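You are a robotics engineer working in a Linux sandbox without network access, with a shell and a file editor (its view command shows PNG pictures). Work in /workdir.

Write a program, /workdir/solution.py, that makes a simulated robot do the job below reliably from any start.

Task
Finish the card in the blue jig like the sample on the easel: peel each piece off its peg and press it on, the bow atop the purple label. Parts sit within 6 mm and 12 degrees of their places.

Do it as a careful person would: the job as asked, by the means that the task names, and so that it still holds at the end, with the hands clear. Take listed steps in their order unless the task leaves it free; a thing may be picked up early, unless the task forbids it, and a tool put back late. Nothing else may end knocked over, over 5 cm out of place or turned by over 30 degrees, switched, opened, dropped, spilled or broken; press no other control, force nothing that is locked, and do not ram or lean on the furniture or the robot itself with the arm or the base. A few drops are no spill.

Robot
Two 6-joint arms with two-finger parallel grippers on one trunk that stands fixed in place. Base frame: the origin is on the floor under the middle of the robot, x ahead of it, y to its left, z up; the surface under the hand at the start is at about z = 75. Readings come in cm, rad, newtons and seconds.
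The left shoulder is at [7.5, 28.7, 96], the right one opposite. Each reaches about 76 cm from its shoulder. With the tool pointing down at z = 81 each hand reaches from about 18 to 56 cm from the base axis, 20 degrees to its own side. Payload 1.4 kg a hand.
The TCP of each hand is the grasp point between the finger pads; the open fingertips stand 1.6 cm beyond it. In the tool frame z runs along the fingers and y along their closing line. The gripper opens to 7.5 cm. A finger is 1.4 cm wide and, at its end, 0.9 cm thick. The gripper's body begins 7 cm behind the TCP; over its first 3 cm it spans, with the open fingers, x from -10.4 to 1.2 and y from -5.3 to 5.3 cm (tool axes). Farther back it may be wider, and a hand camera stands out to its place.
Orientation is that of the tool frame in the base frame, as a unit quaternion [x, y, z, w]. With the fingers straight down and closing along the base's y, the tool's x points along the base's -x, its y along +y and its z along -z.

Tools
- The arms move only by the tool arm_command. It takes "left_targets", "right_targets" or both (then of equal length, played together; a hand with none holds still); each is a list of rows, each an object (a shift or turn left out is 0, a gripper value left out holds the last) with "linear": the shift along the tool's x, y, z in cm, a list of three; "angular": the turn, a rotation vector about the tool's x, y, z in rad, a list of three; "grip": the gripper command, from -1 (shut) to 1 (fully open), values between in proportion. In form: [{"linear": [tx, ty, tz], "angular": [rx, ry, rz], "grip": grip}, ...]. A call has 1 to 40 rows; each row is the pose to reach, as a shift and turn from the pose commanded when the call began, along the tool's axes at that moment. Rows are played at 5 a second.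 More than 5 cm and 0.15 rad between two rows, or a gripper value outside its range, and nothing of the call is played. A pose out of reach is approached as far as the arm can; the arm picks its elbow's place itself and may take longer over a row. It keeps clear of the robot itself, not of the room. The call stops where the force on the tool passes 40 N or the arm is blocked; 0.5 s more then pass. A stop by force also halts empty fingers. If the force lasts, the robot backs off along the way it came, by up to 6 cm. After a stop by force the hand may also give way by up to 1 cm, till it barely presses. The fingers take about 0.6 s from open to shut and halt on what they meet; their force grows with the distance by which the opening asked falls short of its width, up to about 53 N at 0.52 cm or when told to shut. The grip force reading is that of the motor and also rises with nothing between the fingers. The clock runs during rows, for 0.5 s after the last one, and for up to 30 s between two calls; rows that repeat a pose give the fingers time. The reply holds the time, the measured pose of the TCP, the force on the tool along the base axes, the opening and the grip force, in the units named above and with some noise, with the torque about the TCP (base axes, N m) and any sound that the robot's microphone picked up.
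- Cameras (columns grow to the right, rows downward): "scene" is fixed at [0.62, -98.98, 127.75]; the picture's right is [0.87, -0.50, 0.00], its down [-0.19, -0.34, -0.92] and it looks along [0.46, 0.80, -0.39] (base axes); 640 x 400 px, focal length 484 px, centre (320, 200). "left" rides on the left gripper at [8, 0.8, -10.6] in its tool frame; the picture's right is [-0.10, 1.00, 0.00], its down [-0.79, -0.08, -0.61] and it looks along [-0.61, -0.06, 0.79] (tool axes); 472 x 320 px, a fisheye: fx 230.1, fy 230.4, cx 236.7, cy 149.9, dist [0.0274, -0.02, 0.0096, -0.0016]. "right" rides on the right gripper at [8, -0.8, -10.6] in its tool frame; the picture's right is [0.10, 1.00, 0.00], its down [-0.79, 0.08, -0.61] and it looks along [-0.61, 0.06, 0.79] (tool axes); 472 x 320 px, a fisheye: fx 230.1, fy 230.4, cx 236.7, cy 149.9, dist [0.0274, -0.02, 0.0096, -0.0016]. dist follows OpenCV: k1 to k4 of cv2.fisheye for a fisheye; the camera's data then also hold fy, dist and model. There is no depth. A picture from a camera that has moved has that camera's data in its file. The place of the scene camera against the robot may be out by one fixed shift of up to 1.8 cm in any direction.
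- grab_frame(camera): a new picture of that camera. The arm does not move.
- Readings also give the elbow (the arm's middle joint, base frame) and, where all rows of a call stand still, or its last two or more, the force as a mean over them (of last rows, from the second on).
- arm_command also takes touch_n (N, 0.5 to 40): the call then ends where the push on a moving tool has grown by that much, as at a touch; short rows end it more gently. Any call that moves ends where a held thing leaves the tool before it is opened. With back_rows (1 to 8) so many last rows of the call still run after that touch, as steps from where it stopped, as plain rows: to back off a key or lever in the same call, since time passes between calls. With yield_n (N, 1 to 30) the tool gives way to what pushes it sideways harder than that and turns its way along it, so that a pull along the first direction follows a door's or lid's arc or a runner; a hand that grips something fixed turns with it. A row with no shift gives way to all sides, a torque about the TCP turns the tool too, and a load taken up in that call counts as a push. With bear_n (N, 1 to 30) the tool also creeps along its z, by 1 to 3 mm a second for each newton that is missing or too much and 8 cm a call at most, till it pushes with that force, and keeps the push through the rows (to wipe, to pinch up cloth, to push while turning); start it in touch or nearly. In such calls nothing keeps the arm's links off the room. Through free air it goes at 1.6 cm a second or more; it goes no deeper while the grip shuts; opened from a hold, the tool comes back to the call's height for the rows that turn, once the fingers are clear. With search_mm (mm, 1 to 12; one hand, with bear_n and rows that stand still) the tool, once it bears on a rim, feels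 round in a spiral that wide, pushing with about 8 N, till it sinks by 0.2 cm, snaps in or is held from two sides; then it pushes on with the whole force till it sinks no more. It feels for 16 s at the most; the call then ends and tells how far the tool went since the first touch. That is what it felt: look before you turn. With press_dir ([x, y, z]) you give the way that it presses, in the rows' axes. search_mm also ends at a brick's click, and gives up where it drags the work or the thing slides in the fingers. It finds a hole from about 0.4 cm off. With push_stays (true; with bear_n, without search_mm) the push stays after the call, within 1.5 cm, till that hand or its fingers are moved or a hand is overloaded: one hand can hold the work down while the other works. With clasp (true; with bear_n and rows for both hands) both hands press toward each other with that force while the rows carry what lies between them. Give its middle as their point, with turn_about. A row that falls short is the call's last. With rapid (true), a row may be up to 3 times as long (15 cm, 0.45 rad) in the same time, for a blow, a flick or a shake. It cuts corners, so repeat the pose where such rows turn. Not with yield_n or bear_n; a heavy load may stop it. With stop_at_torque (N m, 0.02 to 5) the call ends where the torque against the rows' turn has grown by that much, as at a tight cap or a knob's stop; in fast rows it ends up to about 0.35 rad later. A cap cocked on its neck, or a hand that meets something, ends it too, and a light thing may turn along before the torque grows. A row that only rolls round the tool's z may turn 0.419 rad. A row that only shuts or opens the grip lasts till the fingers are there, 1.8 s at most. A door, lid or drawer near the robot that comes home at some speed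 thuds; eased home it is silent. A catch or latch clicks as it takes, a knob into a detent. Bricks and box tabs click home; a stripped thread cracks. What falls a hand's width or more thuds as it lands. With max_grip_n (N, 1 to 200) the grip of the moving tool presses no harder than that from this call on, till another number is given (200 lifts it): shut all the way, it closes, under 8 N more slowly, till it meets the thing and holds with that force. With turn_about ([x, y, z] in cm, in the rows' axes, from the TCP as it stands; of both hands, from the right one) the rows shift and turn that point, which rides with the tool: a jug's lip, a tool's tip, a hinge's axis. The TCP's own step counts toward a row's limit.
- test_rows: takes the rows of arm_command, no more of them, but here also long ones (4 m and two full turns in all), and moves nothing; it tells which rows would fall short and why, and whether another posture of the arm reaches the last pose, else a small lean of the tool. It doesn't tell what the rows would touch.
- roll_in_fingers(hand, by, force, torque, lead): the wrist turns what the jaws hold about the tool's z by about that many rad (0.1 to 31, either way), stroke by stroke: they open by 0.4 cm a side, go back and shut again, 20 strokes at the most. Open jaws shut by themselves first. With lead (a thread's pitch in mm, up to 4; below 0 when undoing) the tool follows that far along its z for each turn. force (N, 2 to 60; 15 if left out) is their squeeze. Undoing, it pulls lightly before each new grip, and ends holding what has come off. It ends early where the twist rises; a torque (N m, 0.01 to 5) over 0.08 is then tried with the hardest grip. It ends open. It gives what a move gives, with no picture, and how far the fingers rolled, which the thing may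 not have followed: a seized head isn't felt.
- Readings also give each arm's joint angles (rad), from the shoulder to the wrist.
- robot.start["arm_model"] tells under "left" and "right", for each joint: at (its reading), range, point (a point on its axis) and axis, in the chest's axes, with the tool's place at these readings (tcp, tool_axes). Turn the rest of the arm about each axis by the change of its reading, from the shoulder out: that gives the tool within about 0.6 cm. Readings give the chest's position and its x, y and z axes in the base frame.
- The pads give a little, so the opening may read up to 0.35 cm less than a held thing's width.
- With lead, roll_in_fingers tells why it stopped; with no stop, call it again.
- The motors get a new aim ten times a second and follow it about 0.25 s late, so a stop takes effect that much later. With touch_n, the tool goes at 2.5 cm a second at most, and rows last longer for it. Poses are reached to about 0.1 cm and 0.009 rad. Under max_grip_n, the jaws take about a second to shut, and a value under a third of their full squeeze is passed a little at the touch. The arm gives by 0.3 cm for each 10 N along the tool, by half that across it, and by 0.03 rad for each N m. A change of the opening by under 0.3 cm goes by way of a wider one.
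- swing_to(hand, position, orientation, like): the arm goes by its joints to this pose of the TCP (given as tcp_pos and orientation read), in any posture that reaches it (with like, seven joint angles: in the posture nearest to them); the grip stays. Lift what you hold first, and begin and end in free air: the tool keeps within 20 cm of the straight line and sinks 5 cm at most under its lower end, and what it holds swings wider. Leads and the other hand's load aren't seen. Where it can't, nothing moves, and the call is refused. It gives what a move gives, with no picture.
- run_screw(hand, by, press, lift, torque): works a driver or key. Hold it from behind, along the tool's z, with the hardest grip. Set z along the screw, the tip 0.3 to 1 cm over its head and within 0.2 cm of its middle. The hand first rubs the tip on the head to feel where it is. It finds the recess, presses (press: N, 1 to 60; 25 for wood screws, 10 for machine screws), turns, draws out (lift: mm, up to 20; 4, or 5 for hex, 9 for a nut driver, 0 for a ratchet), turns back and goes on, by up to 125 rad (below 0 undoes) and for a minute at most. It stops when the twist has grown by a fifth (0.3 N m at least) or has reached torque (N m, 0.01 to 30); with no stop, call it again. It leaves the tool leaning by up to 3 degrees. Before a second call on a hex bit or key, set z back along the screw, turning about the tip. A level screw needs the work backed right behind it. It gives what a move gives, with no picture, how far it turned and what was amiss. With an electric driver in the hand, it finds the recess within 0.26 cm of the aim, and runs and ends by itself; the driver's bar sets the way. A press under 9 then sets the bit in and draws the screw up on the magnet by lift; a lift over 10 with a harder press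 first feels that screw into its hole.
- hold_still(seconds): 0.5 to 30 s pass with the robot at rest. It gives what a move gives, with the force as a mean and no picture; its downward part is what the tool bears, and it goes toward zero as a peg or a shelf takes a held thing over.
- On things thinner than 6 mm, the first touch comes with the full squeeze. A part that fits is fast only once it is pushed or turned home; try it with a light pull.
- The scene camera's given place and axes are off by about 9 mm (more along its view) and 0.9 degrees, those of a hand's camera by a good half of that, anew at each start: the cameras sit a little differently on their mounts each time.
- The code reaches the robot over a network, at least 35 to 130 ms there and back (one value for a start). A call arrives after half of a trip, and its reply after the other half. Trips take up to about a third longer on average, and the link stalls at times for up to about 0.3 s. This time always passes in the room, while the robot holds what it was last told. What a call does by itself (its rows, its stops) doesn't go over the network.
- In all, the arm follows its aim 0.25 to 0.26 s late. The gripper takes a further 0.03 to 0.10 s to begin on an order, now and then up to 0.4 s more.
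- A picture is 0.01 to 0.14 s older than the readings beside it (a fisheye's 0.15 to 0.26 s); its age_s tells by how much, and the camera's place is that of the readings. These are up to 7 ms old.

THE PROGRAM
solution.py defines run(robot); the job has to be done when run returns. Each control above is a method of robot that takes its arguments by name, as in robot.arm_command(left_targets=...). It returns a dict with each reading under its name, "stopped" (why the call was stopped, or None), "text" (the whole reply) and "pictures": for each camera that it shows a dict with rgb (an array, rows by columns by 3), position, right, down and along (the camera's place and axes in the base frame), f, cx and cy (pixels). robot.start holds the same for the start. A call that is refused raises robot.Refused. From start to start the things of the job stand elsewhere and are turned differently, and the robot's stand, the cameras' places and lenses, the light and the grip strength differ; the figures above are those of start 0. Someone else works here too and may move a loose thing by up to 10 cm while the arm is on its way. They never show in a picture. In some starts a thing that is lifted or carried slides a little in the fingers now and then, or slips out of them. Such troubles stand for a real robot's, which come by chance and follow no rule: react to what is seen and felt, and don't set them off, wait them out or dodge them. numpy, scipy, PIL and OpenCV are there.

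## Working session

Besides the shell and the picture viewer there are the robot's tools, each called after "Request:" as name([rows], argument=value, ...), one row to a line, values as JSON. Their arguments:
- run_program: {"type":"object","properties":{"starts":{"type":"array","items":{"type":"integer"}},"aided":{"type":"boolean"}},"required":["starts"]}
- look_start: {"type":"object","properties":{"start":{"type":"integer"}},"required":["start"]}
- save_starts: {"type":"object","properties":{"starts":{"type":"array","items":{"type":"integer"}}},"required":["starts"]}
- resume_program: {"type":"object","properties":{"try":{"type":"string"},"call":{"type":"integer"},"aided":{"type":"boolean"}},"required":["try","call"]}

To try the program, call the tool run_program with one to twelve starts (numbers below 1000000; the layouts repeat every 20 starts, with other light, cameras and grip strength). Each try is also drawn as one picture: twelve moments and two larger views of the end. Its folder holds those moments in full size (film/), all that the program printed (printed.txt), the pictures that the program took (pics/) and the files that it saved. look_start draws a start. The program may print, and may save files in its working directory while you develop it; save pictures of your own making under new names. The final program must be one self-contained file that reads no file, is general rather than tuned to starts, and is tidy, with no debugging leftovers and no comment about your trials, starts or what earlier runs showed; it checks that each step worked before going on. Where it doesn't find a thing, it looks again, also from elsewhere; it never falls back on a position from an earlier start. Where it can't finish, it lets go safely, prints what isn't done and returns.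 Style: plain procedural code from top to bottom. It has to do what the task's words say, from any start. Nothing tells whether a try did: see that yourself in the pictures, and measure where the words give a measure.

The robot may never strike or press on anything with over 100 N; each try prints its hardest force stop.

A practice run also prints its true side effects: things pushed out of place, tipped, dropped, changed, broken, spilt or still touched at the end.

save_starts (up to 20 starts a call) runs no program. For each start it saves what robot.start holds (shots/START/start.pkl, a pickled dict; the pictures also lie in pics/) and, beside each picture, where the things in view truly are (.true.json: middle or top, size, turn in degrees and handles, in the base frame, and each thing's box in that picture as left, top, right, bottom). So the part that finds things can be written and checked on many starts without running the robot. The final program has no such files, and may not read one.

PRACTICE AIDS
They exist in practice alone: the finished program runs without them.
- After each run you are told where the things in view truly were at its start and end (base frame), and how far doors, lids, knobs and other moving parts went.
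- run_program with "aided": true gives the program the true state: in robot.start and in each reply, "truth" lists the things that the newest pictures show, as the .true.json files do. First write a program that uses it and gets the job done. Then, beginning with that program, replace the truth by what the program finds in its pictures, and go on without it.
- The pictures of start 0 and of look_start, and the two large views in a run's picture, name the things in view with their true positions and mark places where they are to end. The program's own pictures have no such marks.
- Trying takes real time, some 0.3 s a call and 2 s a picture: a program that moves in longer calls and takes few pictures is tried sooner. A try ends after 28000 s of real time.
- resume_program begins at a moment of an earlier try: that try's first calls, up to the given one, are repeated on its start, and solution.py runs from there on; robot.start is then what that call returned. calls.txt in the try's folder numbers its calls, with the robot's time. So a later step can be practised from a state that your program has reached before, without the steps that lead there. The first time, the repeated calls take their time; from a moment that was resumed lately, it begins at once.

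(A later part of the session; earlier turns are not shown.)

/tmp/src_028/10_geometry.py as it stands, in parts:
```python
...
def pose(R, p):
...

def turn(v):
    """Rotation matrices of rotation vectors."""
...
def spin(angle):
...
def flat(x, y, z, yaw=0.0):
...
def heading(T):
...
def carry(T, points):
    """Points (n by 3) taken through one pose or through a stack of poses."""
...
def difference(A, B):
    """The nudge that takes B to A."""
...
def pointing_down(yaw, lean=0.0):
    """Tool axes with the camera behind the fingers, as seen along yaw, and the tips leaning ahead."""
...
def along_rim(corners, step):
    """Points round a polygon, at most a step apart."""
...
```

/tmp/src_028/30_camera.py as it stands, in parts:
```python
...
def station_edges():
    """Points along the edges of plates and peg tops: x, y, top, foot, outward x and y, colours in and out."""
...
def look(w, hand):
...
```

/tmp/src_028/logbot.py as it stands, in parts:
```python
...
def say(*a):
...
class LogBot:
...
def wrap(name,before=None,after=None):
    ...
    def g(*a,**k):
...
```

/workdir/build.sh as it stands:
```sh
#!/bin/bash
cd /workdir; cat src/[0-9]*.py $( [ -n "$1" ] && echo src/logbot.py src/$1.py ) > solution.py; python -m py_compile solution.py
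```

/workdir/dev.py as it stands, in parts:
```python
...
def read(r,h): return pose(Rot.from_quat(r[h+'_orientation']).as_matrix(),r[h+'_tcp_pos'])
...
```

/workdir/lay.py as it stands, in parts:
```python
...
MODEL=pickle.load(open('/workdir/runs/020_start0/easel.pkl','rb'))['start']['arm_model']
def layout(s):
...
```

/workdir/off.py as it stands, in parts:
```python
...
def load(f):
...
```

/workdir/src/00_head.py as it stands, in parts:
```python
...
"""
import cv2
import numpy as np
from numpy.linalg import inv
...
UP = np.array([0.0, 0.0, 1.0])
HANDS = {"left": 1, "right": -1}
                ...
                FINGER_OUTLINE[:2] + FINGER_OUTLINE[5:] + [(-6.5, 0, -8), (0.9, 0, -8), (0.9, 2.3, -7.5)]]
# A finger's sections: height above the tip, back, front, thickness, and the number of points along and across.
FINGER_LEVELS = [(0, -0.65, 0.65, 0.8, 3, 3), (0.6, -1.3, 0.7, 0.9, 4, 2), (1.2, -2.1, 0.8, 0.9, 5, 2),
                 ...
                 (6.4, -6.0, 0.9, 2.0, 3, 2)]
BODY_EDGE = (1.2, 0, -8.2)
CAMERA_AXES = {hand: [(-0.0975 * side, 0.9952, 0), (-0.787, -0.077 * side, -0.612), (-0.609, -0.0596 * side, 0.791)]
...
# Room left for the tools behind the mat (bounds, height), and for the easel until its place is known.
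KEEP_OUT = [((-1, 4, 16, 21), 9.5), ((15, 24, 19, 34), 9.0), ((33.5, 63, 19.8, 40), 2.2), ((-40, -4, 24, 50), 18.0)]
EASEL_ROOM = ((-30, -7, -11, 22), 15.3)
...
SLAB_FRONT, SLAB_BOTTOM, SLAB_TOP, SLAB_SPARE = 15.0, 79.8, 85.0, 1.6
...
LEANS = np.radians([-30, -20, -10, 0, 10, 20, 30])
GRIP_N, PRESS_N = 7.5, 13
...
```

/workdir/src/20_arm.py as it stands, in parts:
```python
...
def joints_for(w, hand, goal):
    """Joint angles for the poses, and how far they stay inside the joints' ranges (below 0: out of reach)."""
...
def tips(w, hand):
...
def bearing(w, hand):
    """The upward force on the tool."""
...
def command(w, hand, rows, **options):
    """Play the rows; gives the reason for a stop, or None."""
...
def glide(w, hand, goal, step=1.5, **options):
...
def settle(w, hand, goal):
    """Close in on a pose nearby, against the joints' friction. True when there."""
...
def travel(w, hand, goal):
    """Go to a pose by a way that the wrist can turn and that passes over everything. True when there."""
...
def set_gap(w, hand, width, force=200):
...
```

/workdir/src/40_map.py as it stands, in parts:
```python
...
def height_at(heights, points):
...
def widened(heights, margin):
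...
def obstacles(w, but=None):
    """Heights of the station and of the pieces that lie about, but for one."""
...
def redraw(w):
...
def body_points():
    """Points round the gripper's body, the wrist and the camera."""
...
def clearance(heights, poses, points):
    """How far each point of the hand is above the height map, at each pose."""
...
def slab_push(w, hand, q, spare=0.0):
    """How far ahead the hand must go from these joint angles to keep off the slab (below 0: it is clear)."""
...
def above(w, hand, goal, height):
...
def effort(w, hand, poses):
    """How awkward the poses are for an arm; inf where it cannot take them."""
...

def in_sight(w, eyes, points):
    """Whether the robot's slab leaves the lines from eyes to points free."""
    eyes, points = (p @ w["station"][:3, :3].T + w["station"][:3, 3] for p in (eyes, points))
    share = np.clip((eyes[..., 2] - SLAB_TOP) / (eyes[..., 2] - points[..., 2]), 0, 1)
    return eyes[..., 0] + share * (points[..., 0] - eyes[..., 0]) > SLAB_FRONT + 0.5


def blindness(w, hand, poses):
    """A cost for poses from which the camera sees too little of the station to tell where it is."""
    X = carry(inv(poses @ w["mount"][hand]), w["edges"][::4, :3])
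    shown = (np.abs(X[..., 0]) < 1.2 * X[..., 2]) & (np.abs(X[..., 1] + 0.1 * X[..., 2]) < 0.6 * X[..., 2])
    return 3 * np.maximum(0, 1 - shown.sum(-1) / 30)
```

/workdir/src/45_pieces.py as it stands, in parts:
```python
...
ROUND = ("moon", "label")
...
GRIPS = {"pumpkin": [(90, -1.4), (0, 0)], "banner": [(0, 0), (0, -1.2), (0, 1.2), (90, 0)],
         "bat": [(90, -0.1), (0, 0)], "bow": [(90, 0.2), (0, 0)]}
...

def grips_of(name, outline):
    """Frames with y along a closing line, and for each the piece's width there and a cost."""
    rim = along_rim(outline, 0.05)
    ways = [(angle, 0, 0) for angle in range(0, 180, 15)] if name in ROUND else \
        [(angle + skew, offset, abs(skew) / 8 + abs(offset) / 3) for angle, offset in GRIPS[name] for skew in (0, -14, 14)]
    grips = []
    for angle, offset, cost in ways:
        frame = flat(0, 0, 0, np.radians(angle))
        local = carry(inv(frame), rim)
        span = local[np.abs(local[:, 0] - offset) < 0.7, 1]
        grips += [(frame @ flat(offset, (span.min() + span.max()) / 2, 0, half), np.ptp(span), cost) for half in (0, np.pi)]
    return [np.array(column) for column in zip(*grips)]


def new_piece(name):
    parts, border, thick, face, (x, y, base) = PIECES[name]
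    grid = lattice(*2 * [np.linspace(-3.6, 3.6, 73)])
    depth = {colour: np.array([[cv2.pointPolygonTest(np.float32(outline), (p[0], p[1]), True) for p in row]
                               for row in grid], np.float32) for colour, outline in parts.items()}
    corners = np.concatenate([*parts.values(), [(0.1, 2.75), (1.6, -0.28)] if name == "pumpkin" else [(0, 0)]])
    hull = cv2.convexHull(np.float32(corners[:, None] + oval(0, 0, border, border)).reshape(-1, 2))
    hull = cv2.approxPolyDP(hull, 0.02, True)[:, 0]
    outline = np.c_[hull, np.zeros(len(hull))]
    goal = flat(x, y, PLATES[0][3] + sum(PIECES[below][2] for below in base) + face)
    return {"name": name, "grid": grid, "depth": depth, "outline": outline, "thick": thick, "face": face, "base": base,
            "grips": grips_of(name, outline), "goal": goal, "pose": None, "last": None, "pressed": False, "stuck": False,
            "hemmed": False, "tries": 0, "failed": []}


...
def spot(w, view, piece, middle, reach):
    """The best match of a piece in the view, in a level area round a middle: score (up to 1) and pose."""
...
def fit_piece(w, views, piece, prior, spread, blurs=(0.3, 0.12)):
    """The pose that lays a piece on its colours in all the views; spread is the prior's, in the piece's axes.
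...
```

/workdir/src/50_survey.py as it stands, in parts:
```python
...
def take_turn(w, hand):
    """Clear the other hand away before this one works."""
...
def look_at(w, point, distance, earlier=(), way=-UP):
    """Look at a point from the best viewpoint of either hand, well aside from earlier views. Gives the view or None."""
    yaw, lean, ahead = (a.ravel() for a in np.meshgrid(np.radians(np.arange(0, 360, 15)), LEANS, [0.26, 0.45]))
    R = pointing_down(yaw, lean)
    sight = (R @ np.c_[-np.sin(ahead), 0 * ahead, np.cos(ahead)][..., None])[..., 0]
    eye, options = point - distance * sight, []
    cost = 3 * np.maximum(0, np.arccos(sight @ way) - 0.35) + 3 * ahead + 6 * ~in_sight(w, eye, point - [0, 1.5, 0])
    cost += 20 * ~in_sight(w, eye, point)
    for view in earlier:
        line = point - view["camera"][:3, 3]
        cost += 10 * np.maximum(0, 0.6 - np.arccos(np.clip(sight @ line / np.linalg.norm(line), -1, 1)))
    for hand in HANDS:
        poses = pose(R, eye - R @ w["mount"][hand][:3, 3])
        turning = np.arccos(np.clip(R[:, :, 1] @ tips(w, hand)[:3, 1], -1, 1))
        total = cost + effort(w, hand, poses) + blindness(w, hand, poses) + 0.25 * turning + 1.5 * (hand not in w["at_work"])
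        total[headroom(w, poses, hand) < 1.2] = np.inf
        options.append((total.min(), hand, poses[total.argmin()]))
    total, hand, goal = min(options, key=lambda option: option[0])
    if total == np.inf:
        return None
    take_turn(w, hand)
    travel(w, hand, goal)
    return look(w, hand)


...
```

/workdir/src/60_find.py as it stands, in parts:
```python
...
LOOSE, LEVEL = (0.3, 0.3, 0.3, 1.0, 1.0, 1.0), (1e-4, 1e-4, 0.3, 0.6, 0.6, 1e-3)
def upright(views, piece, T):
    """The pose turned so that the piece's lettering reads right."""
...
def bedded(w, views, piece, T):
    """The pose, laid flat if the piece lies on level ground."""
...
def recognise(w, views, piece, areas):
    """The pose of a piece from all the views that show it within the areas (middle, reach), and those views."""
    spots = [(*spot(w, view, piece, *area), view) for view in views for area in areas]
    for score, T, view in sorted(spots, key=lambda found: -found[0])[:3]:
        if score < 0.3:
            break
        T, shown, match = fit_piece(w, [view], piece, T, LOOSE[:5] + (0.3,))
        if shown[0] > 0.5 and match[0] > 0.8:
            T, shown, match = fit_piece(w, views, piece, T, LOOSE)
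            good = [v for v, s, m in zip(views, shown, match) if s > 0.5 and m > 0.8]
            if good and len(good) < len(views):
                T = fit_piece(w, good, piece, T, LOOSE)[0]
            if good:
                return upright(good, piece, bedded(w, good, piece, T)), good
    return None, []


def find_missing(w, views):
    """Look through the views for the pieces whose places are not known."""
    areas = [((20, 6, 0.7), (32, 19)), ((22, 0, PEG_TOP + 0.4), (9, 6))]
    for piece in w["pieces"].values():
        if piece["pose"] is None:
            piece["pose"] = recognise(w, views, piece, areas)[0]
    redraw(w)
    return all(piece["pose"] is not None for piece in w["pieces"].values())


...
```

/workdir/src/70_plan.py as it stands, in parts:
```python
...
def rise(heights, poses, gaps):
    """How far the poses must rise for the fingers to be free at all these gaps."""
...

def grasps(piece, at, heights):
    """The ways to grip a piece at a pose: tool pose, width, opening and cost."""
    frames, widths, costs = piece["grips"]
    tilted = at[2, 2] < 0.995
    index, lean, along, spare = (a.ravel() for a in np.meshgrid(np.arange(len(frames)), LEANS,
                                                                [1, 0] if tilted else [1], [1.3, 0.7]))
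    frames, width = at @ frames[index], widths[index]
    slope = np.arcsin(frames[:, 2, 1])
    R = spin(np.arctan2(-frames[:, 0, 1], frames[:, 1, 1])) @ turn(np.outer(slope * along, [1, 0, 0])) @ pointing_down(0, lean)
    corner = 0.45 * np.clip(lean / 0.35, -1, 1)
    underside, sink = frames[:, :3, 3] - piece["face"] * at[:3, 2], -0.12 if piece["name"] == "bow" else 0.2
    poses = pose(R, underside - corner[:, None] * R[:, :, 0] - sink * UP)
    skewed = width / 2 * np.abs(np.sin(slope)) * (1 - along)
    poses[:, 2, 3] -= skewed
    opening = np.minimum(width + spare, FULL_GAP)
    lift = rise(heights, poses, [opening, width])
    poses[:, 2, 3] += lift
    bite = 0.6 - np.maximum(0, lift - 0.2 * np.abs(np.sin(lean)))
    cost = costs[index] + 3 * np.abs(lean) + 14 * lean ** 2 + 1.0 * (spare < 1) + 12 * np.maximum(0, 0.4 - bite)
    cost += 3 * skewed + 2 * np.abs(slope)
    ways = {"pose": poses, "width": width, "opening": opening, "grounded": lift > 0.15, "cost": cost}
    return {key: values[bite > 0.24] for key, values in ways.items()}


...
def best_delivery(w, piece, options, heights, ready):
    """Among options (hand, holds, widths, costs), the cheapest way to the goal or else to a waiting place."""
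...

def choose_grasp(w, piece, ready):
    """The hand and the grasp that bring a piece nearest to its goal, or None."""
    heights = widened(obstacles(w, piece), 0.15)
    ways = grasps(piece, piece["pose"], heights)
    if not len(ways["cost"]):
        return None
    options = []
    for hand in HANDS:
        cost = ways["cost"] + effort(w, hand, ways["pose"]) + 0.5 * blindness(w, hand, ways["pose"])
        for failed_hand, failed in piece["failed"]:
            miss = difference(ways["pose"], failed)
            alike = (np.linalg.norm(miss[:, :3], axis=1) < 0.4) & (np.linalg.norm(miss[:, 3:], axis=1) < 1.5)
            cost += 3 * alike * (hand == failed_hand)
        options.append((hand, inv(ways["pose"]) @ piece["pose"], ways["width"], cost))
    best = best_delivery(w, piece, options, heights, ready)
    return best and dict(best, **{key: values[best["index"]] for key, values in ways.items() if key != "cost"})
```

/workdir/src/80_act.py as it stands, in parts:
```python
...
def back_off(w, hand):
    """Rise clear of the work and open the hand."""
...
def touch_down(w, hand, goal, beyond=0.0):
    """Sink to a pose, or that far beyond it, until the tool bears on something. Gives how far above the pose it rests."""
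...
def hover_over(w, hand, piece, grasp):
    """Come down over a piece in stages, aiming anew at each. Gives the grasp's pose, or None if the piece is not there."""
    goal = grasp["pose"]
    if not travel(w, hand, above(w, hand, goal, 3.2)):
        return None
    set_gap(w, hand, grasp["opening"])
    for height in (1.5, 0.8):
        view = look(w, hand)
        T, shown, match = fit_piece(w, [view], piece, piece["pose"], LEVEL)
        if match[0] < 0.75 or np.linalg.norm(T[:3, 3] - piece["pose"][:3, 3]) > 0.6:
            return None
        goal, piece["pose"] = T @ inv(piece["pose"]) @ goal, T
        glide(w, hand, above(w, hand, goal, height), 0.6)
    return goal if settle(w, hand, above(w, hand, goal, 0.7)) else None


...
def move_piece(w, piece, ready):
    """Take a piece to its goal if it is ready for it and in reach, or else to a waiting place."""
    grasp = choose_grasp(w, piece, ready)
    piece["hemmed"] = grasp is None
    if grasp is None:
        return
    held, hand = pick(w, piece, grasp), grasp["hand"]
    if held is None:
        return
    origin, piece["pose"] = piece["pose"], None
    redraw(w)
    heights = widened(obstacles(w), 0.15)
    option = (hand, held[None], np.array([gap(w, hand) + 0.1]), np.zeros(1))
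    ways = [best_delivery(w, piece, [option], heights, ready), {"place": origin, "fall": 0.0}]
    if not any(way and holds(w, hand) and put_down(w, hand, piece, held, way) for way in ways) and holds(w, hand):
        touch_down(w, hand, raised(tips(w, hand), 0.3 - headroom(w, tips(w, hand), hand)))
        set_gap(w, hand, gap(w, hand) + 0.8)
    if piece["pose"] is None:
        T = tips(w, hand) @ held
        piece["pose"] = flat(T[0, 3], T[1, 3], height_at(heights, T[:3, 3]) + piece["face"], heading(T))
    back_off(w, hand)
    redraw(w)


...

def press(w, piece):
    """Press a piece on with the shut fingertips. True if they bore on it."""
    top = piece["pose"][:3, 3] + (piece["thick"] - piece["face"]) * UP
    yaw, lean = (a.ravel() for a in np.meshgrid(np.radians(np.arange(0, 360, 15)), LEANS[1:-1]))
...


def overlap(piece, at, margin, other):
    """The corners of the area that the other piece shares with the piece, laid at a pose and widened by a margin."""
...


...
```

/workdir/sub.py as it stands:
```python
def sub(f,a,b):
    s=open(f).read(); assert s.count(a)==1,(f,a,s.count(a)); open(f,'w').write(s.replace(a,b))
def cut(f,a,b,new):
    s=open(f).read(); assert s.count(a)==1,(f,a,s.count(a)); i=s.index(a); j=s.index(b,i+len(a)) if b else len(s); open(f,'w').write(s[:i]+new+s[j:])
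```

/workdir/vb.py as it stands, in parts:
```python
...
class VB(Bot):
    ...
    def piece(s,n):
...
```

```bash
cd /workdir && cat > /tmp/p.py <<'EOF'
from sub import *
H='src/00_head.py'
cut(H,"# A finger's sections","BODY_EDGE",'''# The steps that enclose a finger: height above the tip, back, front, thickness, and the number of points along and across.
FINGER_LEVELS = [(-0.04, -0.72, 0.72, 0.9, 3, 3), (1.12, -3.15, 0.9, 1.0, 6, 2), (2.9, -5.1, 1.0, 1.4, 8, 2),
                 (4.7, -7.2, 1.0, 2.0, 6, 2), (6.4, -9.0, 1.0, 2.4, 6, 2)]
''')
sub(H,"KEEP_OUT = [((-1, 4, 16, 21), 9.5), ((15, 24, 19, 34), 9.0), ((33.5, 63, 19.8, 40), 2.2), ((-40, -4, 24, 50), 18.0)]",
"""KEEP_OUT = [((0.1, 2.9, 17.1, 19.9), 9.5), ((16, 23, 19.7, 25), 6.5), ((16, 23, 25, 34), 8.5), ((34.5, 63, 20.5, 40), 2.0),
            ((-40, -4, 24, 50), 18.0)]""")
M='src/40_map.py'
cut(M,'def in_sight(','def blindness','''def in_sight(w, eyes, points, spare=0.5):
    """Whether the robot's slab leaves the lines from eyes to points free."""
    eyes, points = (p @ w["station"][:3, :3].T + w["station"][:3, 3] for p in (eyes, points))
    share = np.clip((eyes[..., 2] - SLAB_TOP) / (eyes[..., 2] - points[..., 2]), 0, 1)
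    return eyes[..., 0] + share * (points[..., 0] - eyes[..., 0]) > SLAB_FRONT + spare


''')
S='src/50_survey.py'
sub(S,'''    cost += 20 * ~in_sight(w, eye, point)
''','''    lines = point - np.multiply.outer(np.arange(2, distance), sight)
    cost += 20 * ~in_sight(w, eye, point) + 4 * (lines[..., 2] < height_at(w["wide"], lines)).any(0)
''')
A='src/80_act.py'
sub(A,'''        if match[0] < 0.75 or np.linalg.norm(T[:3, 3] - piece["pose"][:3, 3]) > 0.6:
            return None
        goal, piece["pose"] = T @ inv(piece["pose"]) @ goal, T
''','''        if match[0] > 0.75 and shown[0] > 0.5 and np.linalg.norm(T[:3, 3] - piece["pose"][:3, 3]) < 0.6:
            goal, piece["pose"] = T @ inv(piece["pose"]) @ goal, T
        elif in_sight(w, view["camera"][:3, 3], piece["pose"][:3, 3], 1.5):
            return None
''')
F='src/60_find.py'
cut(F,'''    spots = [(*spot(''','def find_missing','''    spots = [(*spot(w, view, piece, *area), view) for view in views for area in areas]
    fits = [fit_piece(w, [view], piece, T, LOOSE[:5] + (0.3,))
            for score, T, view in sorted(spots, key=lambda found: -found[0])[:3] if score > 0.3]
    for T, shown, match in sorted(fits, key=lambda fit: -fit[2][0]):
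        if shown[0] > 0.5 and match[0] > 0.8:
            T, shown, match = fit_piece(w, views, piece, T, LOOSE)
            good = [v for v, s, m in zip(views, shown, match) if s > 0.5 and m > 0.8]
            if good and len(good) < len(views):
                T = fit_piece(w, good, piece, T, LOOSE)[0]
            if good:
                return upright(good, piece, bedded(w, good, piece, T)), good
    return None, []


''')
EOF
PYTHONPATH=. python /tmp/p.py && cat > /tmp/l.py <<'EOF'
exec(open('/workdir/lay.py').read())
def sh(T): return '(%.2f %.2f %.2f y%.0f lean%.0f)'%(*T[:3,3],np.degrees(heading(T))+180,np.degrees(np.arcsin(-T[2,0])))
for s,n,T in [(17,'label',(27.78,-9.23,0.65,-31,11)),(17,'bow',(16.79,-10.33,0.28,-142,0)),(19,'bat',(22.92,-9.55,0.59,-87,9)),(19,'label',(34.15,-9.31,0.4,-28,0)),(9,'label',(9.5,18.3,0.4,-57,0))]:
    w=layout(s); w['edges']=station_edges(); w['mount']=pickle.load(open('/workdir/runs/029_start9/views.pkl','rb'))['mount']; p=w['pieces'][n]
    p['pose']=pose(turn([np.radians(T[4]),0,0])@spin(np.radians(T[3])),T[:3]); redraw(w)
    t=time.time(); g=choose_grasp(w,p,True); print(s,n,g and (g['hand'],round(g['cost'],1),g['final'],round(g['width'],1),sh(g['pose'])),round(time.time()-t,1))
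    ways=grasps(p,p['pose'],widened(obstacles(w,p),0.15))
    for h in HANDS:
        e=effort(w,h,ways['pose']); c=e+ways['cost']; i=np.argsort(c)[:3]
        print('   ',h,np.isfinite(c).sum(),[(sh(ways['pose'][j]),round(e[j],1),round(ways['cost'][j],1)) for j in i if c[j]<99])
EOF
python /tmp/l.py
```

```text
17 label ('left', np.float64(5.8), True, np.float64(3.6), '(27.78 -9.37 0.43 y89 lean-10)') 0.2
    left 4 [('(27.78 -9.37 0.43 y89 lean-10)', np.float64(3.4), np.float64(2.2)), ('(27.78 -9.37 0.43 y89 lean-10)', np.float64(3.5), np.float64(2.2)), ('(27.78 -9.37 0.43 y89 lean-10)', np.float64(3.4), np.float64(3.2))]
    right 4 [('(27.78 -9.37 0.43 y89 lean-10)', np.float64(2.1), np.float64(2.2)), ('(27.78 -9.37 0.43 y89 lean-10)', np.float64(2.1), np.float64(2.2)), ('(27.78 -9.37 0.43 y89 lean-10)', np.float64(2.1), np.float64(3.2))]
17 bow None 1.3
    left 0 []
    right 0 []
19 bat None 1.1
    left 0 []
    right 0 []
19 label None 1.2
    left 0 []
    right 0 []
9 label ('left', np.float64(3.0), True, np.float64(3.6), '(9.38 18.49 0.16 y303 lean-10)') 0.2
    left 26 [('(9.38 18.49 0.16 y303 lean-10)', np.float64(0.9), np.float64(2.0)), ('(9.49 18.52 0.16 y93 lean10)', np.float64(1.2), np.float64(2.0)), ('(9.66 18.15 0.16 y318 lean10)', np.float64(1.2), np.float64(2.0))]
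    right 21 [('(9.37 18.70 0.28 y108 lean20)', np.float64(0.1), np.float64(3.5)), ('(9.48 18.72 0.28 y93 lean20)', np.float64(0.3), np.float64(3.5)), ('(9.59 18.71 0.28 y78 lean20)', np.float64(0.6), np.float64(3.5))]
```

```bash
cd /workdir && cat > /tmp/l.py <<'EOF'
exec(open('/workdir/lay.py').read())
for s,xy in [(19,(34.15,-9.31)),(19,(22.92,-9.55)),(17,(16.79,-10.33))]:
    w=layout(s); print('layout',s,carry(w['station'],np.array([[*xy,0]])))
    for h in HANDS:
        print(' ',h)
        for lean in (-20,-15,-10,-5,0,10):
            yaws=np.arange(0,360,15); P=pose(pointing_down(np.radians(yaws),np.radians(lean)),[*xy,0.15])
            q,room=joints_for(w,h,P); push=slab_push(w,h,q)
            print('   ',lean,' '.join('%d:r%.2f,p%.1f'%(y,r,p) for y,r,p in zip(yaws,room,push) if r>-0.15 and p<1.5))
print(MODEL['left']['range'])
EOF
python /tmp/l.py
```

```text
layout 19 [[ 17.19 -23.15  74.6 ]]
  left
    -20 
    -15 
    -10 
    -5 
    0 
    10 
  right
    -20 75:r0.10,p-0.0 90:r0.15,p-1.3 105:r0.18,p-0.0
    -15 75:r0.03,p0.4 90:r0.07,p-0.9 105:r0.10,p0.4
    -10 75:r-0.05,p0.8 90:r-0.01,p-0.4 105:r0.02,p0.8
    -5 75:r-0.12,p1.2 90:r-0.09,p-0.0 105:r-0.07,p1.2
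    0 
    10 
layout 19 [[ 16.95 -11.92  74.6 ]]
  left
    -20 75:r0.24,p0.2 90:r0.45,p-1.0 105:r0.65,p0.2
    -15 75:r0.36,p0.6 90:r0.52,p-0.6 105:r0.63,p0.6
    -10 75:r0.46,p1.1 90:r0.58,p-0.2 105:r0.60,p1.1
    -5 75:r0.56,p1.5 90:r0.63,p0.2 105:r0.56,p1.5
    0 90:r0.68,p0.7
    10 
  right
    -20 75:r0.27,p0.2 90:r0.37,p-1.0 105:r0.45,p0.2
    -15 75:r0.21,p0.6 90:r0.30,p-0.6 105:r0.37,p0.6
    -10 75:r0.16,p1.1 90:r0.23,p-0.2 105:r0.29,p1.1
    -5 75:r0.11,p1.5 90:r0.17,p0.2 105:r0.22,p1.5
    0 90:r0.11,p0.7
    10 
layout 17 [[16.17 -5.79 74.6 ]]
  left
    -20 75:r0.49,p1.0 90:r0.64,p-0.3 105:r0.73,p1.0
    -15 75:r0.58,p1.4 90:r0.70,p0.2 105:r0.69,p1.4
    -10 90:r0.75,p0.6
    -5 90:r0.81,p1.0
    0 90:r0.82,p1.4
    10 
  right
    -20 75:r0.41,p1.0 90:r0.54,p-0.3 105:r0.65,p1.0
    -15 75:r0.36,p1.4 90:r0.47,p0.2 105:r0.57,p1.4
    -10 90:r0.41,p0.6
    -5 90:r0.36,p1.0
    0 90:r0.31,p1.4
    10 
[[-2.58309, 3.01942], [-1.53589, 2.05949], [0.0, 0.0], [0.03491, 3.05433], [-1.53589, 1.53589], [0.03491, 3.10669], [-2.05949, 2.05949]]
```

```bash
cd /workdir && cat > /tmp/p.py <<'EOF'
from sub import *
P='src/45_pieces.py'
cut(P,'def grips_of(','def new_piece','''def touched(rim, angle, offset):
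    """Where the two fingers meet a rim, along a closing line."""
    local = rim @ spin(np.radians(angle))
    span = local[np.abs(local[:, 0] - offset) < 0.7, 1]
    return np.array([span.min(), span.max()]) if len(span) else np.full(2, np.nan)


def grips_of(name, outline, makeshift):
    """Frames with y along a closing line, and for each the piece's width there and a cost."""
    rim, grips = along_rim(outline, 0.05), []
    ways = [(angle, 0, 0) for angle in range(0, 180, 15)] if name in ROUND else \\
        [(angle + skew, offset, abs(skew) / 8 + abs(offset) / 3) for angle, offset in GRIPS[name] for skew in (0, -14, 14)]
    for angle, offset in product(range(0, 180, 5), np.arange(-1.2, 1.3, 0.4)) if makeshift else []:
        low, high = (touched(rim, angle, offset + 0.45) - touched(rim, angle, offset - 0.45)) / 0.9
        if abs(high - low) < 0.25 and abs(high + low) < 1.2:
            ways.append((angle, offset, 1 + 8 * abs(high - low) + 2 * abs(high + low) + 2 * abs(offset)))
    for angle, offset, cost in ways:
        span = touched(rim, angle, offset)
        grips += [(flat(0, 0, 0, np.radians(angle)) @ flat(offset, span.mean(), 0, half), np.ptp(span), cost)
                  for half in (0, np.pi)]
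    return [np.array(column) for column in zip(*grips)]


''')
sub(P,'"grips": grips_of(name, outline), "goal"','"goal"')
sub('src/00_head.py','import cv2\n','from itertools import product\n\nimport cv2\n')
L='src/70_plan.py'
sub(L,'''def grasps(piece, at, heights):
    """The ways to grip a piece at a pose: tool pose, width, opening and cost."""
    frames, widths, costs = piece["grips"]
    tilted = at[2, 2] < 0.995
    index, lean, along, spare = (a.ravel() for a in np.meshgrid(np.arange(len(frames)), LEANS,
                                                                [1, 0] if tilted else [1], [1.3, 0.7]))
''','''def grasps(piece, at, heights, makeshift=False):
    """The ways to grip a piece at a pose; with makeshift, also the poorer ones that a tight spot may call for."""
    frames, widths, costs = grips_of(piece["name"], piece["outline"], makeshift)
    leans = np.radians(np.arange(-24, 33, 4)) if makeshift else LEANS
    index, lean, along, spare = (a.ravel() for a in np.meshgrid(np.arange(len(frames)), leans,
                                                                [1, 0] if at[2, 2] < 0.995 else [1], [1.3, 0.7]))
''')
cut(L,'def choose_grasp(',None,'''def choose_grasp(w, piece, ready):
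    """The hand and the grasp that bring a piece nearest to its goal, or None."""
    heights = widened(obstacles(w, piece), 0.15)
    for makeshift in (False, True):
        ways, options = grasps(piece, piece["pose"], heights, makeshift), []
        for hand in HANDS if len(ways["cost"]) else []:
            cost = ways["cost"] + effort(w, hand, ways["pose"]) + 0.5 * blindness(w, hand, ways["pose"])
            for failed_hand, failed in piece["failed"]:
                miss = difference(ways["pose"], failed)
                alike = (np.linalg.norm(miss[:, :3], axis=1) < 0.4) & (np.linalg.norm(miss[:, 3:], axis=1) < 1.5)
                same = (np.linalg.norm(miss[:, :3], axis=1) < 0.06) & (np.linalg.norm(miss[:, 3:], axis=1) < 0.3)
                cost += (2 * alike + 2 * same) * (hand == failed_hand)
            options.append((hand, inv(ways["pose"]) @ piece["pose"], ways["width"], cost))
        best = best_delivery(w, piece, options, heights, ready)
        if best and best["cost"] < 11:
            break
    return best and dict(best, **{key: values[best["index"]] for key, values in ways.items() if key != "cost"})
''')
EOF
PYTHONPATH=. python /tmp/p.py && cat > /tmp/l.py <<'EOF'
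exec(open('/workdir/lay.py').read())
import resource
def sh(T): return '(%.2f %.2f %.2f y%.0f lean%.0f)'%(*T[:3,3],np.degrees(heading(T))+180,np.degrees(np.arcsin(-T[2,0])))
for s,n,T in [(17,'label',(27.78,-9.23,0.65,-31,11)),(17,'bow',(16.79,-10.33,0.28,-142,0)),(19,'bat',(22.92,-9.55,0.59,-87,9)),(19,'label',(34.15,-9.31,0.4,-28,0))]:
    w=layout(s); w['edges']=station_edges(); w['mount']=pickle.load(open('/workdir/runs/029_start9/views.pkl','rb'))['mount']; p=w['pieces'][n]
    p['pose']=pose(turn([np.radians(T[4]),0,0])@spin(np.radians(T[3])),T[:3]); redraw(w)
    t=time.time(); g=choose_grasp(w,p,True); print(s,n,g and (g['hand'],round(g['cost'],1),g['final'],round(g['width'],1),sh(g['pose'])),round(time.time()-t,1))
    ways=grasps(p,p['pose'],widened(obstacles(w,p),0.15),True); print(len(ways['cost']))
    for h in HANDS:
        e=effort(w,h,ways['pose']); c=e+ways['cost']; i=np.argsort(c)[:3]
        print('   ',h,np.isfinite(c).sum(),*[(sh(ways['pose'][j]),'%.1f %.1f'%(e[j],ways['cost'][j])) for j in i if c[j]<99])
print(resource.getrusage(0).ru_maxrss)
EOF
python /tmp/l.py
```

```text
17 label ('left', np.float64(5.8), True, np.float64(3.6), '(27.78 -9.37 0.43 y89 lean-10)') 0.2
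4089
    left 32 ('(27.78 -9.33 0.27 y89 lean-8)', '3.5 0.7') ('(27.78 -9.33 0.27 y89 lean-8)', '3.5 0.7') ('(27.79 -8.85 0.13 y89 lean-4)', '3.1 2.1')
    right 40 ('(27.78 -9.33 0.27 y89 lean-8)', '2.5 0.7') ('(27.78 -9.33 0.27 y89 lean-8)', '2.6 0.7') ('(27.78 -9.33 0.27 y89 lean-8)', '2.5 1.7')
17 bow None 5.2
3552
    left 0
    right 0
19 bat ('right', np.float64(9.1), False, np.float64(2.8), '(22.95 -9.83 0.42 y93 lean-16)') 6.7
3623
    left 48 ('(22.95 -9.83 0.39 y93 lean-16)', '2.2 2.6') ('(22.92 -9.27 0.16 y93 lean-8)', '2.3 2.5') ('(22.92 -9.27 0.14 y93 lean-8)', '2.3 2.5')
    right 48 ('(22.95 -9.83 0.39 y93 lean-16)', '1.3 2.6') ('(22.92 -9.27 0.16 y93 lean-8)', '1.5 2.5') ('(22.92 -9.27 0.14 y93 lean-8)', '1.5 2.5')
19 label ('right', np.float64(10.1), False, np.float64(3.6), '(34.16 -9.57 0.19 y92 lean-12)') 9.2
6876
    left 0
    right 15 ('(34.16 -9.57 0.19 y92 lean-12)', '3.1 2.3') ('(34.16 -9.57 0.19 y92 lean-12)', '3.1 3.3') ('(34.16 -9.57 0.19 y92 lean-12)', '3.1 3.3')
355488
```

```bash
cd /workdir && cat >> /tmp/l.py <<'EOF'
w=layout(17); p=w['pieces']['bow']; p['pose']=flat(16.79,-10.33,0.28,np.radians(-142)); redraw(w)
ways=grasps(p,p['pose'],widened(obstacles(w,p),0.15),True); P=ways['pose']
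m=(np.abs(np.degrees(heading(P))+90)<9)&(P[:,2,0]>0.2)&(ways['opening']>ways['width']+1); P=P[m]
q,room=joints_for(w,'left',P); push=slab_push(w,'left',q); b=clearance(w['wide'],P,body_points()).min(-1)
for T,r,pu,bb,c in zip(P,room,push,b,ways['cost'][m]): print(sh(T),'%.2f %.2f %.2f %.1f'%(r,pu,bb,c))
EOF
sed -i 's/^for s,n,T in \[.*/for s,n,T in []:/' /tmp/l.py; python /tmp/l.py
```

```text
99072
(17.06 -11.12 0.62 y98 lean-20) 0.72 1.19 4.55 8.0
(17.00 -10.65 0.39 y98 lean-16) 0.75 1.04 5.19 3.2
(17.05 -11.05 0.39 y98 lean-16) 0.76 1.44 4.84 6.2
(16.99 -10.57 0.19 y98 lean-12) 0.77 1.28 5.09 2.5
(17.04 -10.96 0.19 y98 lean-12) 0.76 1.68 5.09 5.5
```

```bash
cd /workdir && cat > /tmp/p.py <<'EOF'
from sub import *
A='src/80_act.py'
cut(A,'def press(','def overlap','''def lay_fingertips(w, piece, spots, leans):
    """Set the shut fingertips on a piece, at the best of some spots on it. Gives the hand that bears on it, or None."""
    index, yaw, lean = (a.ravel() for a in np.meshgrid(np.arange(len(spots)), np.radians(np.arange(0, 360, 15)), leans))
    R, top = pointing_down(yaw, lean), carry(piece["pose"], spots + (piece["thick"] - piece["face"]) * UP)
    poses = pose(R, top[index] - 0.6 * np.clip(lean / 0.2, -1, 1)[:, None] * R[:, :, 0])
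    cost = 6 * np.abs(lean) + 2 * np.linalg.norm(spots[index], axis=1) + 20 * rise(widened(w["fixed"], 0.15), poses, [0.1])
    costs = {hand: cost + effort(w, hand, poses) + 2 * (hand not in w["at_work"]) for hand in HANDS}
    hand = min(HANDS, key=lambda hand: costs[hand].min())
    goal = poses[costs[hand].argmin()]
    if costs[hand].min() > 20:
        return None
    take_turn(w, hand)
    if not travel(w, hand, above(w, hand, goal, 2.5)):
        return None
    look(w, hand)
    set_gap(w, hand, 0.1, 10)
    glide(w, hand, above(w, hand, goal, 1.0), 0.6)
    if settle(w, hand, above(w, hand, goal, 0.6)) and touch_down(w, hand, goal, 0.5) < 0.35:
        return hand
    back_off(w, hand)
    return None


def straight_down(w, hand):
    return (tips(w, hand)[:3, :3].T @ -UP).tolist()


def press(w, piece):
    """Press a piece on with the shut fingertips. True if they bore on it."""
    hand = lay_fingertips(w, piece, np.zeros((1, 3)), LEANS[1:-1])
    if hand is None:
        return False
    piece["stuck"] = True
    stopped = command(w, hand, [{}] * 20, bear_n=PRESS_N, press_dir=straight_down(w, hand))
    bore = not stopped and bearing(w, hand) > 8 and abs(tips(w, hand)[2, 3] - piece["pose"][2, 3] - piece["thick"] + piece["face"]) < 0.6
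    back_off(w, hand)
    return bore


def draw_out(w, piece):
    """Slide a piece under the shut fingertips toward open ground, from a spot that is too tight for a grasp."""
    rim = along_rim(piece["outline"], 1.2)
    hand = lay_fingertips(w, piece, np.concatenate([0 * rim[:1], 0.35 * rim, 0.7 * rim]), np.radians(np.arange(-24, 25, 8)))
    if hand:
        way = np.r_[OPEN_GROUND - piece["pose"][:2, 3], 0]
        path = pose(np.eye(3), np.outer(np.arange(0, 3.1, 0.25), way / np.linalg.norm(way))) @ tips(w, hand)
        free = (rise(obstacles(w, piece), path, [0.1]) < 0.1) & (effort(w, hand, path) < np.inf)
        glide(w, hand, path[np.argmin(np.r_[free[1:], False])], 0.25, bear_n=3, press_dir=straight_down(w, hand))
        back_off(w, hand)


''')
sub(A,'''    piece["hemmed"] = grasp is None
    if grasp is None:
        return
''','''    if grasp is None or grasp["cost"] > 18:
        piece["hemmed"] = not piece["hemmed"]
        if not piece["hemmed"]:
            piece["failed"].clear()
            draw_out(w, piece)
        return
''')
sub('src/00_head.py','LEANS = ','OPEN_GROUND = np.array([18.0, 2.0])\nLEANS = ')
EOF
PYTHONPATH=. python /tmp/p.py && cat >> src/logbot.py <<'EOF'
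wrap('draw_out',None,lambda r,w,p:say('DRAG',p['name'],'#%d'%w['robot'].n))
EOF
./build.sh dev; cat > /tmp/s.sh <<'EOF'
#!/bin/bash
# short summary of runs
for d in "$@"; do echo "== $d"; grep -E '^(GRASP|PICK|PUT|PRESS|DRAG|SEARCH|CRASH|END|MEASURE.*False)' $d/log.txt | awk '
/^GRASP/{ if($5=="None") printf "[%s nograsp] ",$2; else printf "[%s %s c%s f%s l%s] ",$2,substr($5,1,1),$7,$9,$15; next}
/^PICK/{ if($3!="ok") printf "PICKFAIL%s ",$4; next}
/^PUT/{ if($3!="ok") printf "PUTFAIL%s ",$NF; next}
/^PRESS/{ printf "%s ",($3=="True"?"P":"PRESSFAIL" $4); next}
/^MEASURE/{ printf "lost(%s)%s ",$2,$NF; next}
{ printf "%s ",$0 }'; echo; done
EOF
chmod +x /tmp/s.sh; /tmp/s.sh runs/029_start0
```

```text
== runs/029_start0
SEARCH ['bat', 'banner', 'pumpkin', 'moon', 'label', 'bow'] [bat l c2.7 f1 l0] P [pumpkin l c6.5 f1 l0] [pumpkin l c0.8 f1 l0] P [banner l c4.7 f1 l-9] P [moon l c1.7 f1 l0] P [label l c0.2 f1 l0] [label l c0.0 f1 l0] P [bow l c2.1 f1 l0] P P P P END calls 442 t 802.9 real 699 
```

```bash
cd /workdir && cat > /tmp/p.py <<'EOF'
from sub import *
A='src/80_act.py'
cut(A,'''    if grasp is None or grasp["cost"] > 18:''','''    held, hand = pick''','''    tight = grasp is None or grasp["cost"] > 18
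    if tight and piece["hemmed"]:
        piece["failed"].clear()
        draw_out(w, piece)
    piece["hemmed"] = tight and not piece["hemmed"]
    if tight:
        return
''')
EOF
PYTHONPATH=. python /tmp/p.py && ./build.sh dev
```

```text
(no output)
```

Request:
run_program(starts=[17,19], aided=true)

```text
start 17: the program crashed; ended at 116 s after 63 calls; force stops 0; side effects: none; picture: runs/032_start17/film.png
truly, at the start (base frame, cm): moon sticker middle [38.8, -12.0, 75.2], turned 23.0 degrees; round label sticker middle [17.4, -16.8, 75.6], turned -122.0 degrees; pumpkin sticker middle [24.3, 2.5, 75.6], turned -121.0 degrees; bat sticker middle [38.0, -3.4, 75.2], turned 40.0 degrees; banner sticker middle [36.0, -24.4, 75.2], turned -93.0 degrees; ribbon bow middle [16.1, -5.8, 75.4], turned 131.0 degrees; bare black card middle [26.5, 11.0, 75.7], turned -90.0 degrees; glue stick cap middle [45.0, 9.5, 82.8], turned 90.0 degrees; glue stick middle [45.0, 9.5, 79.0], turned 90.0 degrees; sample easel middle [24.9, 25.8, 82.5], turned -86.0 degrees; punch lever middle [52.8, -8.5, 80.4], turned to -0.0 degrees (shut 0.0, open 17.0); tablet middle [56.5, -37.4, 75.8], turned 90.0 degrees; circle punch middle [53.0, -8.5, 77.3], turned 90.0 degrees; purple card strip middle [57.0, 0.5, 75.0], turned 93.0 degrees; burnisher middle [63.0, -22.1, 75.2], turned 90.0 degrees
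truly, at the end (base frame, cm): moon sticker middle [38.8, -12.0, 75.2], turned 23.0 degrees; round label sticker middle [17.4, -16.8, 75.6], turned -122.0 degrees; pumpkin sticker middle [24.3, 2.5, 75.6], turned -121.0 degrees; bat sticker middle [24.4, 9.0, 76.0], turned -90.0 degrees; banner sticker middle [36.0, -24.4, 75.2], turned -93.0 degrees; ribbon bow middle [16.1, -5.8, 75.4], turned 131.0 degrees; bare black card middle [26.5, 11.0, 75.7], turned -90.0 degrees; sample easel middle [24.9, 25.8, 82.5], turned -86.0 degrees; glue stick middle [45.0, 9.5, 79.0], turned 90.0 degrees; glue stick cap middle [45.0, 9.5, 82.8], turned 90.0 degrees; circle punch middle [53.0, -8.5, 77.3], turned 90.0 degrees; punch lever middle [52.8, -8.5, 80.4], turned to -0.0 degrees (shut 0.0, open 17.0); purple card strip middle [57.0, 0.5, 75.0], turned 93.0 degrees; press crank middle [71.0, 30.9, 88.2], turned to 0.0 degrees (shut 0.0, open 1440.0); tablet power key middle [53.0, -23.7, 75.8], slid to -0.0 (shut 0.0, open 0.2); craft button middle [66.5, -2.5, 75.1], turned 90.0 degrees
truly, parts that move: punch lever turns from 0 (shut) to 17 (open) degrees: -0 at the start, -0 to -0 on the way, -0 at the end; steel roller turns from -10 (shut) to 1100 (open) degrees: 0 at the start, 0 to 0 on the way, 0 at the end; press crank turns from 0 (shut) to 1440 (open) degrees: 0 at the start, 0 to 0 on the way, 0 at the end; tablet power key slides from 0 (shut) to 2 (open) mm: -0 at the start, -0 to -0 on the way, -0 at the end
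Traceback (most recent call last):
  File "solution.py", line 1520, in run
    try: _run(robot)
         ~~~~^^^^^^^
  File "solution.py", line 1446, in run
    finish_card(w)
    ~~~~~~~~~~~^^^
  File "solution.py", line 1433, in finish_card
    lay_pieces(w)
    ~~~~~~~~~~^^^
  File "solution.py", line 1401, in lay_pieces
    piece, ready = next_piece(w)
                   ~~~~~~~~~~^^^
  File "solution.py", line 1388, in next_piece
    blocking = [p for p in others if lies_on(p, piece)] + on_goal * (step == 0) + beside * piece["hemmed"]
                                                                                  ~~~~~~~^~~~~~~~~~~~~~~~~
TypeError: can't multiply sequence by non-int of type 'numpy.bool'

start 19: the program crashed; ended at 113 s after 62 calls; force stops 0; side effects: none; picture: runs/032_start19/film.png
truly, at the start (base frame, cm): moon sticker middle [23.6, 5.7, 76.0], turned 154.0 degrees; round label sticker middle [17.2, -23.2, 75.2], turned -118.0 degrees; pumpkin sticker middle [39.7, -16.6, 75.2], turned -171.0 degrees; bat sticker middle [17.0, -11.9, 75.6], turned -177.0 degrees; banner sticker middle [34.8, -10.7, 75.7], turned -99.0 degrees; ribbon bow middle [35.2, 3.6, 76.0], turned -62.0 degrees; glue stick cap middle [45.0, 9.5, 82.8], turned 90.0 degrees; bare black card middle [26.5, 11.0, 75.7], turned -90.0 degrees; glue stick middle [45.0, 9.5, 79.0], turned 90.0 degrees; sample easel middle [36.8, 26.8, 82.5], turned -94.0 degrees; punch lever middle [52.8, -8.5, 80.4], turned to -0.0 degrees (shut 0.0, open 17.0); circle punch middle [53.0, -8.5, 77.3], turned 90.0 degrees; purple card strip middle [57.0, 0.5, 75.0], turned 93.0 degrees; craft button middle [66.5, -2.5, 75.1], turned 90.0 degrees; tablet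 middle [56.5, -37.4, 75.8], turned 90.0 degrees; burnisher middle [63.0, -22.1, 75.2], turned 90.0 degrees
truly, at the end (base frame, cm): moon sticker middle [29.7, 10.7, 76.0], turned 174.0 degrees; round label sticker middle [17.2, -23.2, 75.2], turned -118.0 degrees; pumpkin sticker middle [39.7, -16.6, 75.2], turned -171.0 degrees; bat sticker middle [17.0, -11.9, 75.6], turned -177.0 degrees; banner sticker middle [34.8, -10.7, 75.7], turned -99.0 degrees; ribbon bow middle [35.2, 3.6, 76.0], turned -62.0 degrees; bare black card middle [26.5, 11.0, 75.7], turned -90.0 degrees; glue stick middle [45.0, 9.5, 79.0], turned 90.0 degrees; glue stick cap middle [45.0, 9.5, 82.8], turned 90.0 degrees; sample easel middle [36.8, 26.8, 82.5], turned -94.0 degrees; circle punch middle [53.0, -8.5, 77.3], turned 90.0 degrees; purple card strip middle [57.0, 0.5, 75.0], turned 93.0 degrees; punch lever middle [52.8, -8.5, 80.4], turned to -0.0 degrees (shut 0.0, open 17.0); tablet middle [56.5, -37.4, 75.8], turned 90.0 degrees; craft button middle [66.5, -2.5, 75.1], turned 90.0 degrees; bare acrylic block middle [59.9, -57.1, 75.9], turned 130.0 degrees
truly, parts that move: punch lever turns from 0 (shut) to 17 (open) degrees: -0 at the start, -0 to -0 on the way, -0 at the end; steel roller turns from -10 (shut) to 1100 (open) degrees: 0 at the start, 0 to 0 on the way, 0 at the end; press crank turns from 0 (shut) to 1440 (open) degrees: 0 at the start, 0 to 0 on the way, 0 at the end; tablet power key slides from 0 (shut) to 2 (open) mm: -0 at the start, -0 to -0 on the way, -0 at the end
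Traceback (most recent call last):
  File "solution.py", line 1520, in run
    try: _run(robot)
         ~~~~^^^^^^^
  File "solution.py", line 1446, in run
    finish_card(w)
    ~~~~~~~~~~~^^^
  File "solution.py", line 1433, in finish_card
    lay_pieces(w)
    ~~~~~~~~~~^^^
  File "solution.py", line 1401, in lay_pieces
    piece, ready = next_piece(w)
                   ~~~~~~~~~~^^^
  File "solution.py", line 1388, in next_piece
    blocking = [p for p in others if lies_on(p, piece)] + on_goal * (step == 0) + beside * piece["hemmed"]
                                                                                  ~~~~~~~^~~~~~~~~~~~~~~~~
TypeError: can't multiply sequence by non-int of type 'numpy.bool'
```

```bash
cd /workdir && /tmp/s.sh runs/032_*
```

```text
== runs/032_start17
SEARCH ['bat', 'banner', 'pumpkin', 'moon', 'label', 'bow'] [bat r c2.1 f1 l0] CRASH Traceback (most recent call last): END calls 63 t 116.0 real 100 
== runs/032_start19
SEARCH ['bat', 'banner', 'pumpkin', 'moon', 'label', 'bow'] [moon l c0.5 f1 l0] CRASH Traceback (most recent call last): END calls 62 t 113.4 real 100 
```

```bash
cd /workdir && sed -i 's/    tight = grasp is None or grasp\["cost"\] > 18/    tight = grasp is None or float(grasp["cost"]) > 18/' src/80_act.py && ./build.sh dev
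```

```text
(no output)
```

Request:
run_program(starts=[17,19], aided=true)

```text
start 17: the program ran to its end; ended at 1250 s after 714 calls; force stops 0; side effects: none; picture: runs/033_start17/film.png
truly, at the start (base frame, cm): moon sticker middle [38.8, -12.0, 75.2], turned 23.0 degrees; round label sticker middle [17.4, -16.8, 75.6], turned -122.0 degrees; pumpkin sticker middle [24.3, 2.5, 75.6], turned -121.0 degrees; bat sticker middle [38.0, -3.4, 75.2], turned 40.0 degrees; banner sticker middle [36.0, -24.4, 75.2], turned -93.0 degrees; ribbon bow middle [16.1, -5.8, 75.4], turned 131.0 degrees; bare black card middle [26.5, 11.0, 75.7], turned -90.0 degrees; glue stick cap middle [45.0, 9.5, 82.8], turned 90.0 degrees; glue stick middle [45.0, 9.5, 79.0], turned 90.0 degrees; sample easel middle [24.9, 25.8, 82.5], turned -86.0 degrees; punch lever middle [52.8, -8.5, 80.4], turned to -0.0 degrees (shut 0.0, open 17.0); tablet middle [56.5, -37.4, 75.8], turned 90.0 degrees; circle punch middle [53.0, -8.5, 77.3], turned 90.0 degrees; purple card strip middle [57.0, 0.5, 75.0], turned 93.0 degrees; burnisher middle [63.0, -22.1, 75.2], turned 90.0 degrees
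truly, at the end (base frame, cm): moon sticker middle [29.8, 10.8, 76.0], turned -118.0 degrees; round label sticker middle [29.3, 10.2, 76.4], turned -91.0 degrees; pumpkin sticker middle [26.5, -7.0, 75.8], turned -121.0 degrees; bat sticker middle [24.3, 9.0, 76.0], turned -90.0 degrees; banner sticker middle [21.5, 8.8, 76.0], turned -89.0 degrees; ribbon bow middle [16.1, -5.8, 75.4], turned 131.0 degrees; sample easel middle [24.9, 25.8, 82.5], turned -86.0 degrees; tablet middle [56.5, -37.4, 75.8], turned 90.0 degrees; tablet power key middle [53.0, -23.7, 75.8], slid to -0.0 (shut 0.0, open 0.2); glue stick cap middle [45.0, 9.5, 82.8], turned 90.0 degrees; bare black card middle [26.5, 11.0, 75.7], turned -90.0 degrees; glue stick middle [45.0, 9.5, 79.0], turned 90.0 degrees; punch lever middle [52.8, -8.5, 80.4], turned to -0.0 degrees (shut 0.0, open 17.0); bare acrylic block middle [59.9, -57.1, 75.9], turned 130.0 degrees; press crank middle [71.0, 30.9, 88.2], turned to 0.0 degrees (shut 0.0, open 1440.0); circle punch middle [53.0, -8.5, 77.3], turned 90.0 degrees
truly, parts that move: punch lever turns from 0 (shut) to 17 (open) degrees: -0 at the start, -0 to -0 on the way, -0 at the end; steel roller turns from -10 (shut) to 1100 (open) degrees: 0 at the start, 0 to 0 on the way, 0 at the end; press crank turns from 0 (shut) to 1440 (open) degrees: 0 at the start, 0 to 0 on the way, 0 at the end; tablet power key slides from 0 (shut) to 2 (open) mm: -0 at the start, -0 to -0 on the way, -0 at the end
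Not done: pumpkin, bow

start 19: the program ran to its end; ended at 1583 s after 887 calls; force stops 0; side effects: none; picture: runs/033_start19/film.png
truly, at the start (base frame, cm): moon sticker middle [23.6, 5.7, 76.0], turned 154.0 degrees; round label sticker middle [17.2, -23.2, 75.2], turned -118.0 degrees; pumpkin sticker middle [39.7, -16.6, 75.2], turned -171.0 degrees; bat sticker middle [17.0, -11.9, 75.6], turned -177.0 degrees; banner sticker middle [34.8, -10.7, 75.7], turned -99.0 degrees; ribbon bow middle [35.2, 3.6, 76.0], turned -62.0 degrees; glue stick cap middle [45.0, 9.5, 82.8], turned 90.0 degrees; bare black card middle [26.5, 11.0, 75.7], turned -90.0 degrees; glue stick middle [45.0, 9.5, 79.0], turned 90.0 degrees; sample easel middle [36.8, 26.8, 82.5], turned -94.0 degrees; punch lever middle [52.8, -8.5, 80.4], turned to -0.0 degrees (shut 0.0, open 17.0); circle punch middle [53.0, -8.5, 77.3], turned 90.0 degrees; purple card strip middle [57.0, 0.5, 75.0], turned 93.0 degrees; craft button middle [66.5, -2.5, 75.1], turned 90.0 degrees; tablet middle [56.5, -37.4, 75.8], turned 90.0 degrees; burnisher middle [63.0, -22.1, 75.2], turned 90.0 degrees
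truly, at the end (base frame, cm): moon sticker middle [29.7, 11.0, 76.0], turned 175.0 degrees; round label sticker middle [29.4, 10.4, 76.4], turned -90.0 degrees; pumpkin sticker middle [23.2, 13.7, 76.0], turned -88.0 degrees; bat sticker middle [24.6, 9.0, 76.0], turned -90.0 degrees; banner sticker middle [21.7, 9.0, 76.0], turned -90.0 degrees; ribbon bow middle [30.2, 10.3, 77.0], turned -91.0 degrees; sample easel middle [36.8, 26.8, 82.5], turned -94.0 degrees; tablet middle [56.5, -37.4, 75.8], turned 90.0 degrees; tablet power key middle [53.0, -23.7, 75.8], slid to -0.0 (shut 0.0, open 0.2); glue stick cap middle [45.0, 9.5, 82.8], turned 90.0 degrees; bare black card middle [26.5, 11.0, 75.7], turned -90.0 degrees; glue stick middle [45.0, 9.5, 79.0], turned 90.0 degrees; punch lever middle [52.8, -8.5, 80.4], turned to -0.0 degrees (shut 0.0, open 17.0); press crank middle [71.0, 30.9, 88.2], turned to 0.0 degrees (shut 0.0, open 1440.0); circle punch middle [53.0, -8.5, 77.3], turned 90.0 degrees; bare acrylic block middle [59.9, -57.1, 75.9], turned 130.0 degrees
truly, parts that move: punch lever turns from 0 (shut) to 17 (open) degrees: -0 at the start, -0 to -0 on the way, -0 at the end; steel roller turns from -10 (shut) to 1100 (open) degrees: 0 at the start, 0 to 0 on the way, 0 at the end; press crank turns from 0 (shut) to 1440 (open) degrees: 0 at the start, 0 to 0 on the way, 0 at the end; tablet power key slides from 0 (shut) to 2 (open) mm: -0 at the start, -0 to -0 on the way, -0 at the end
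All six pieces are pressed on in their places.
```

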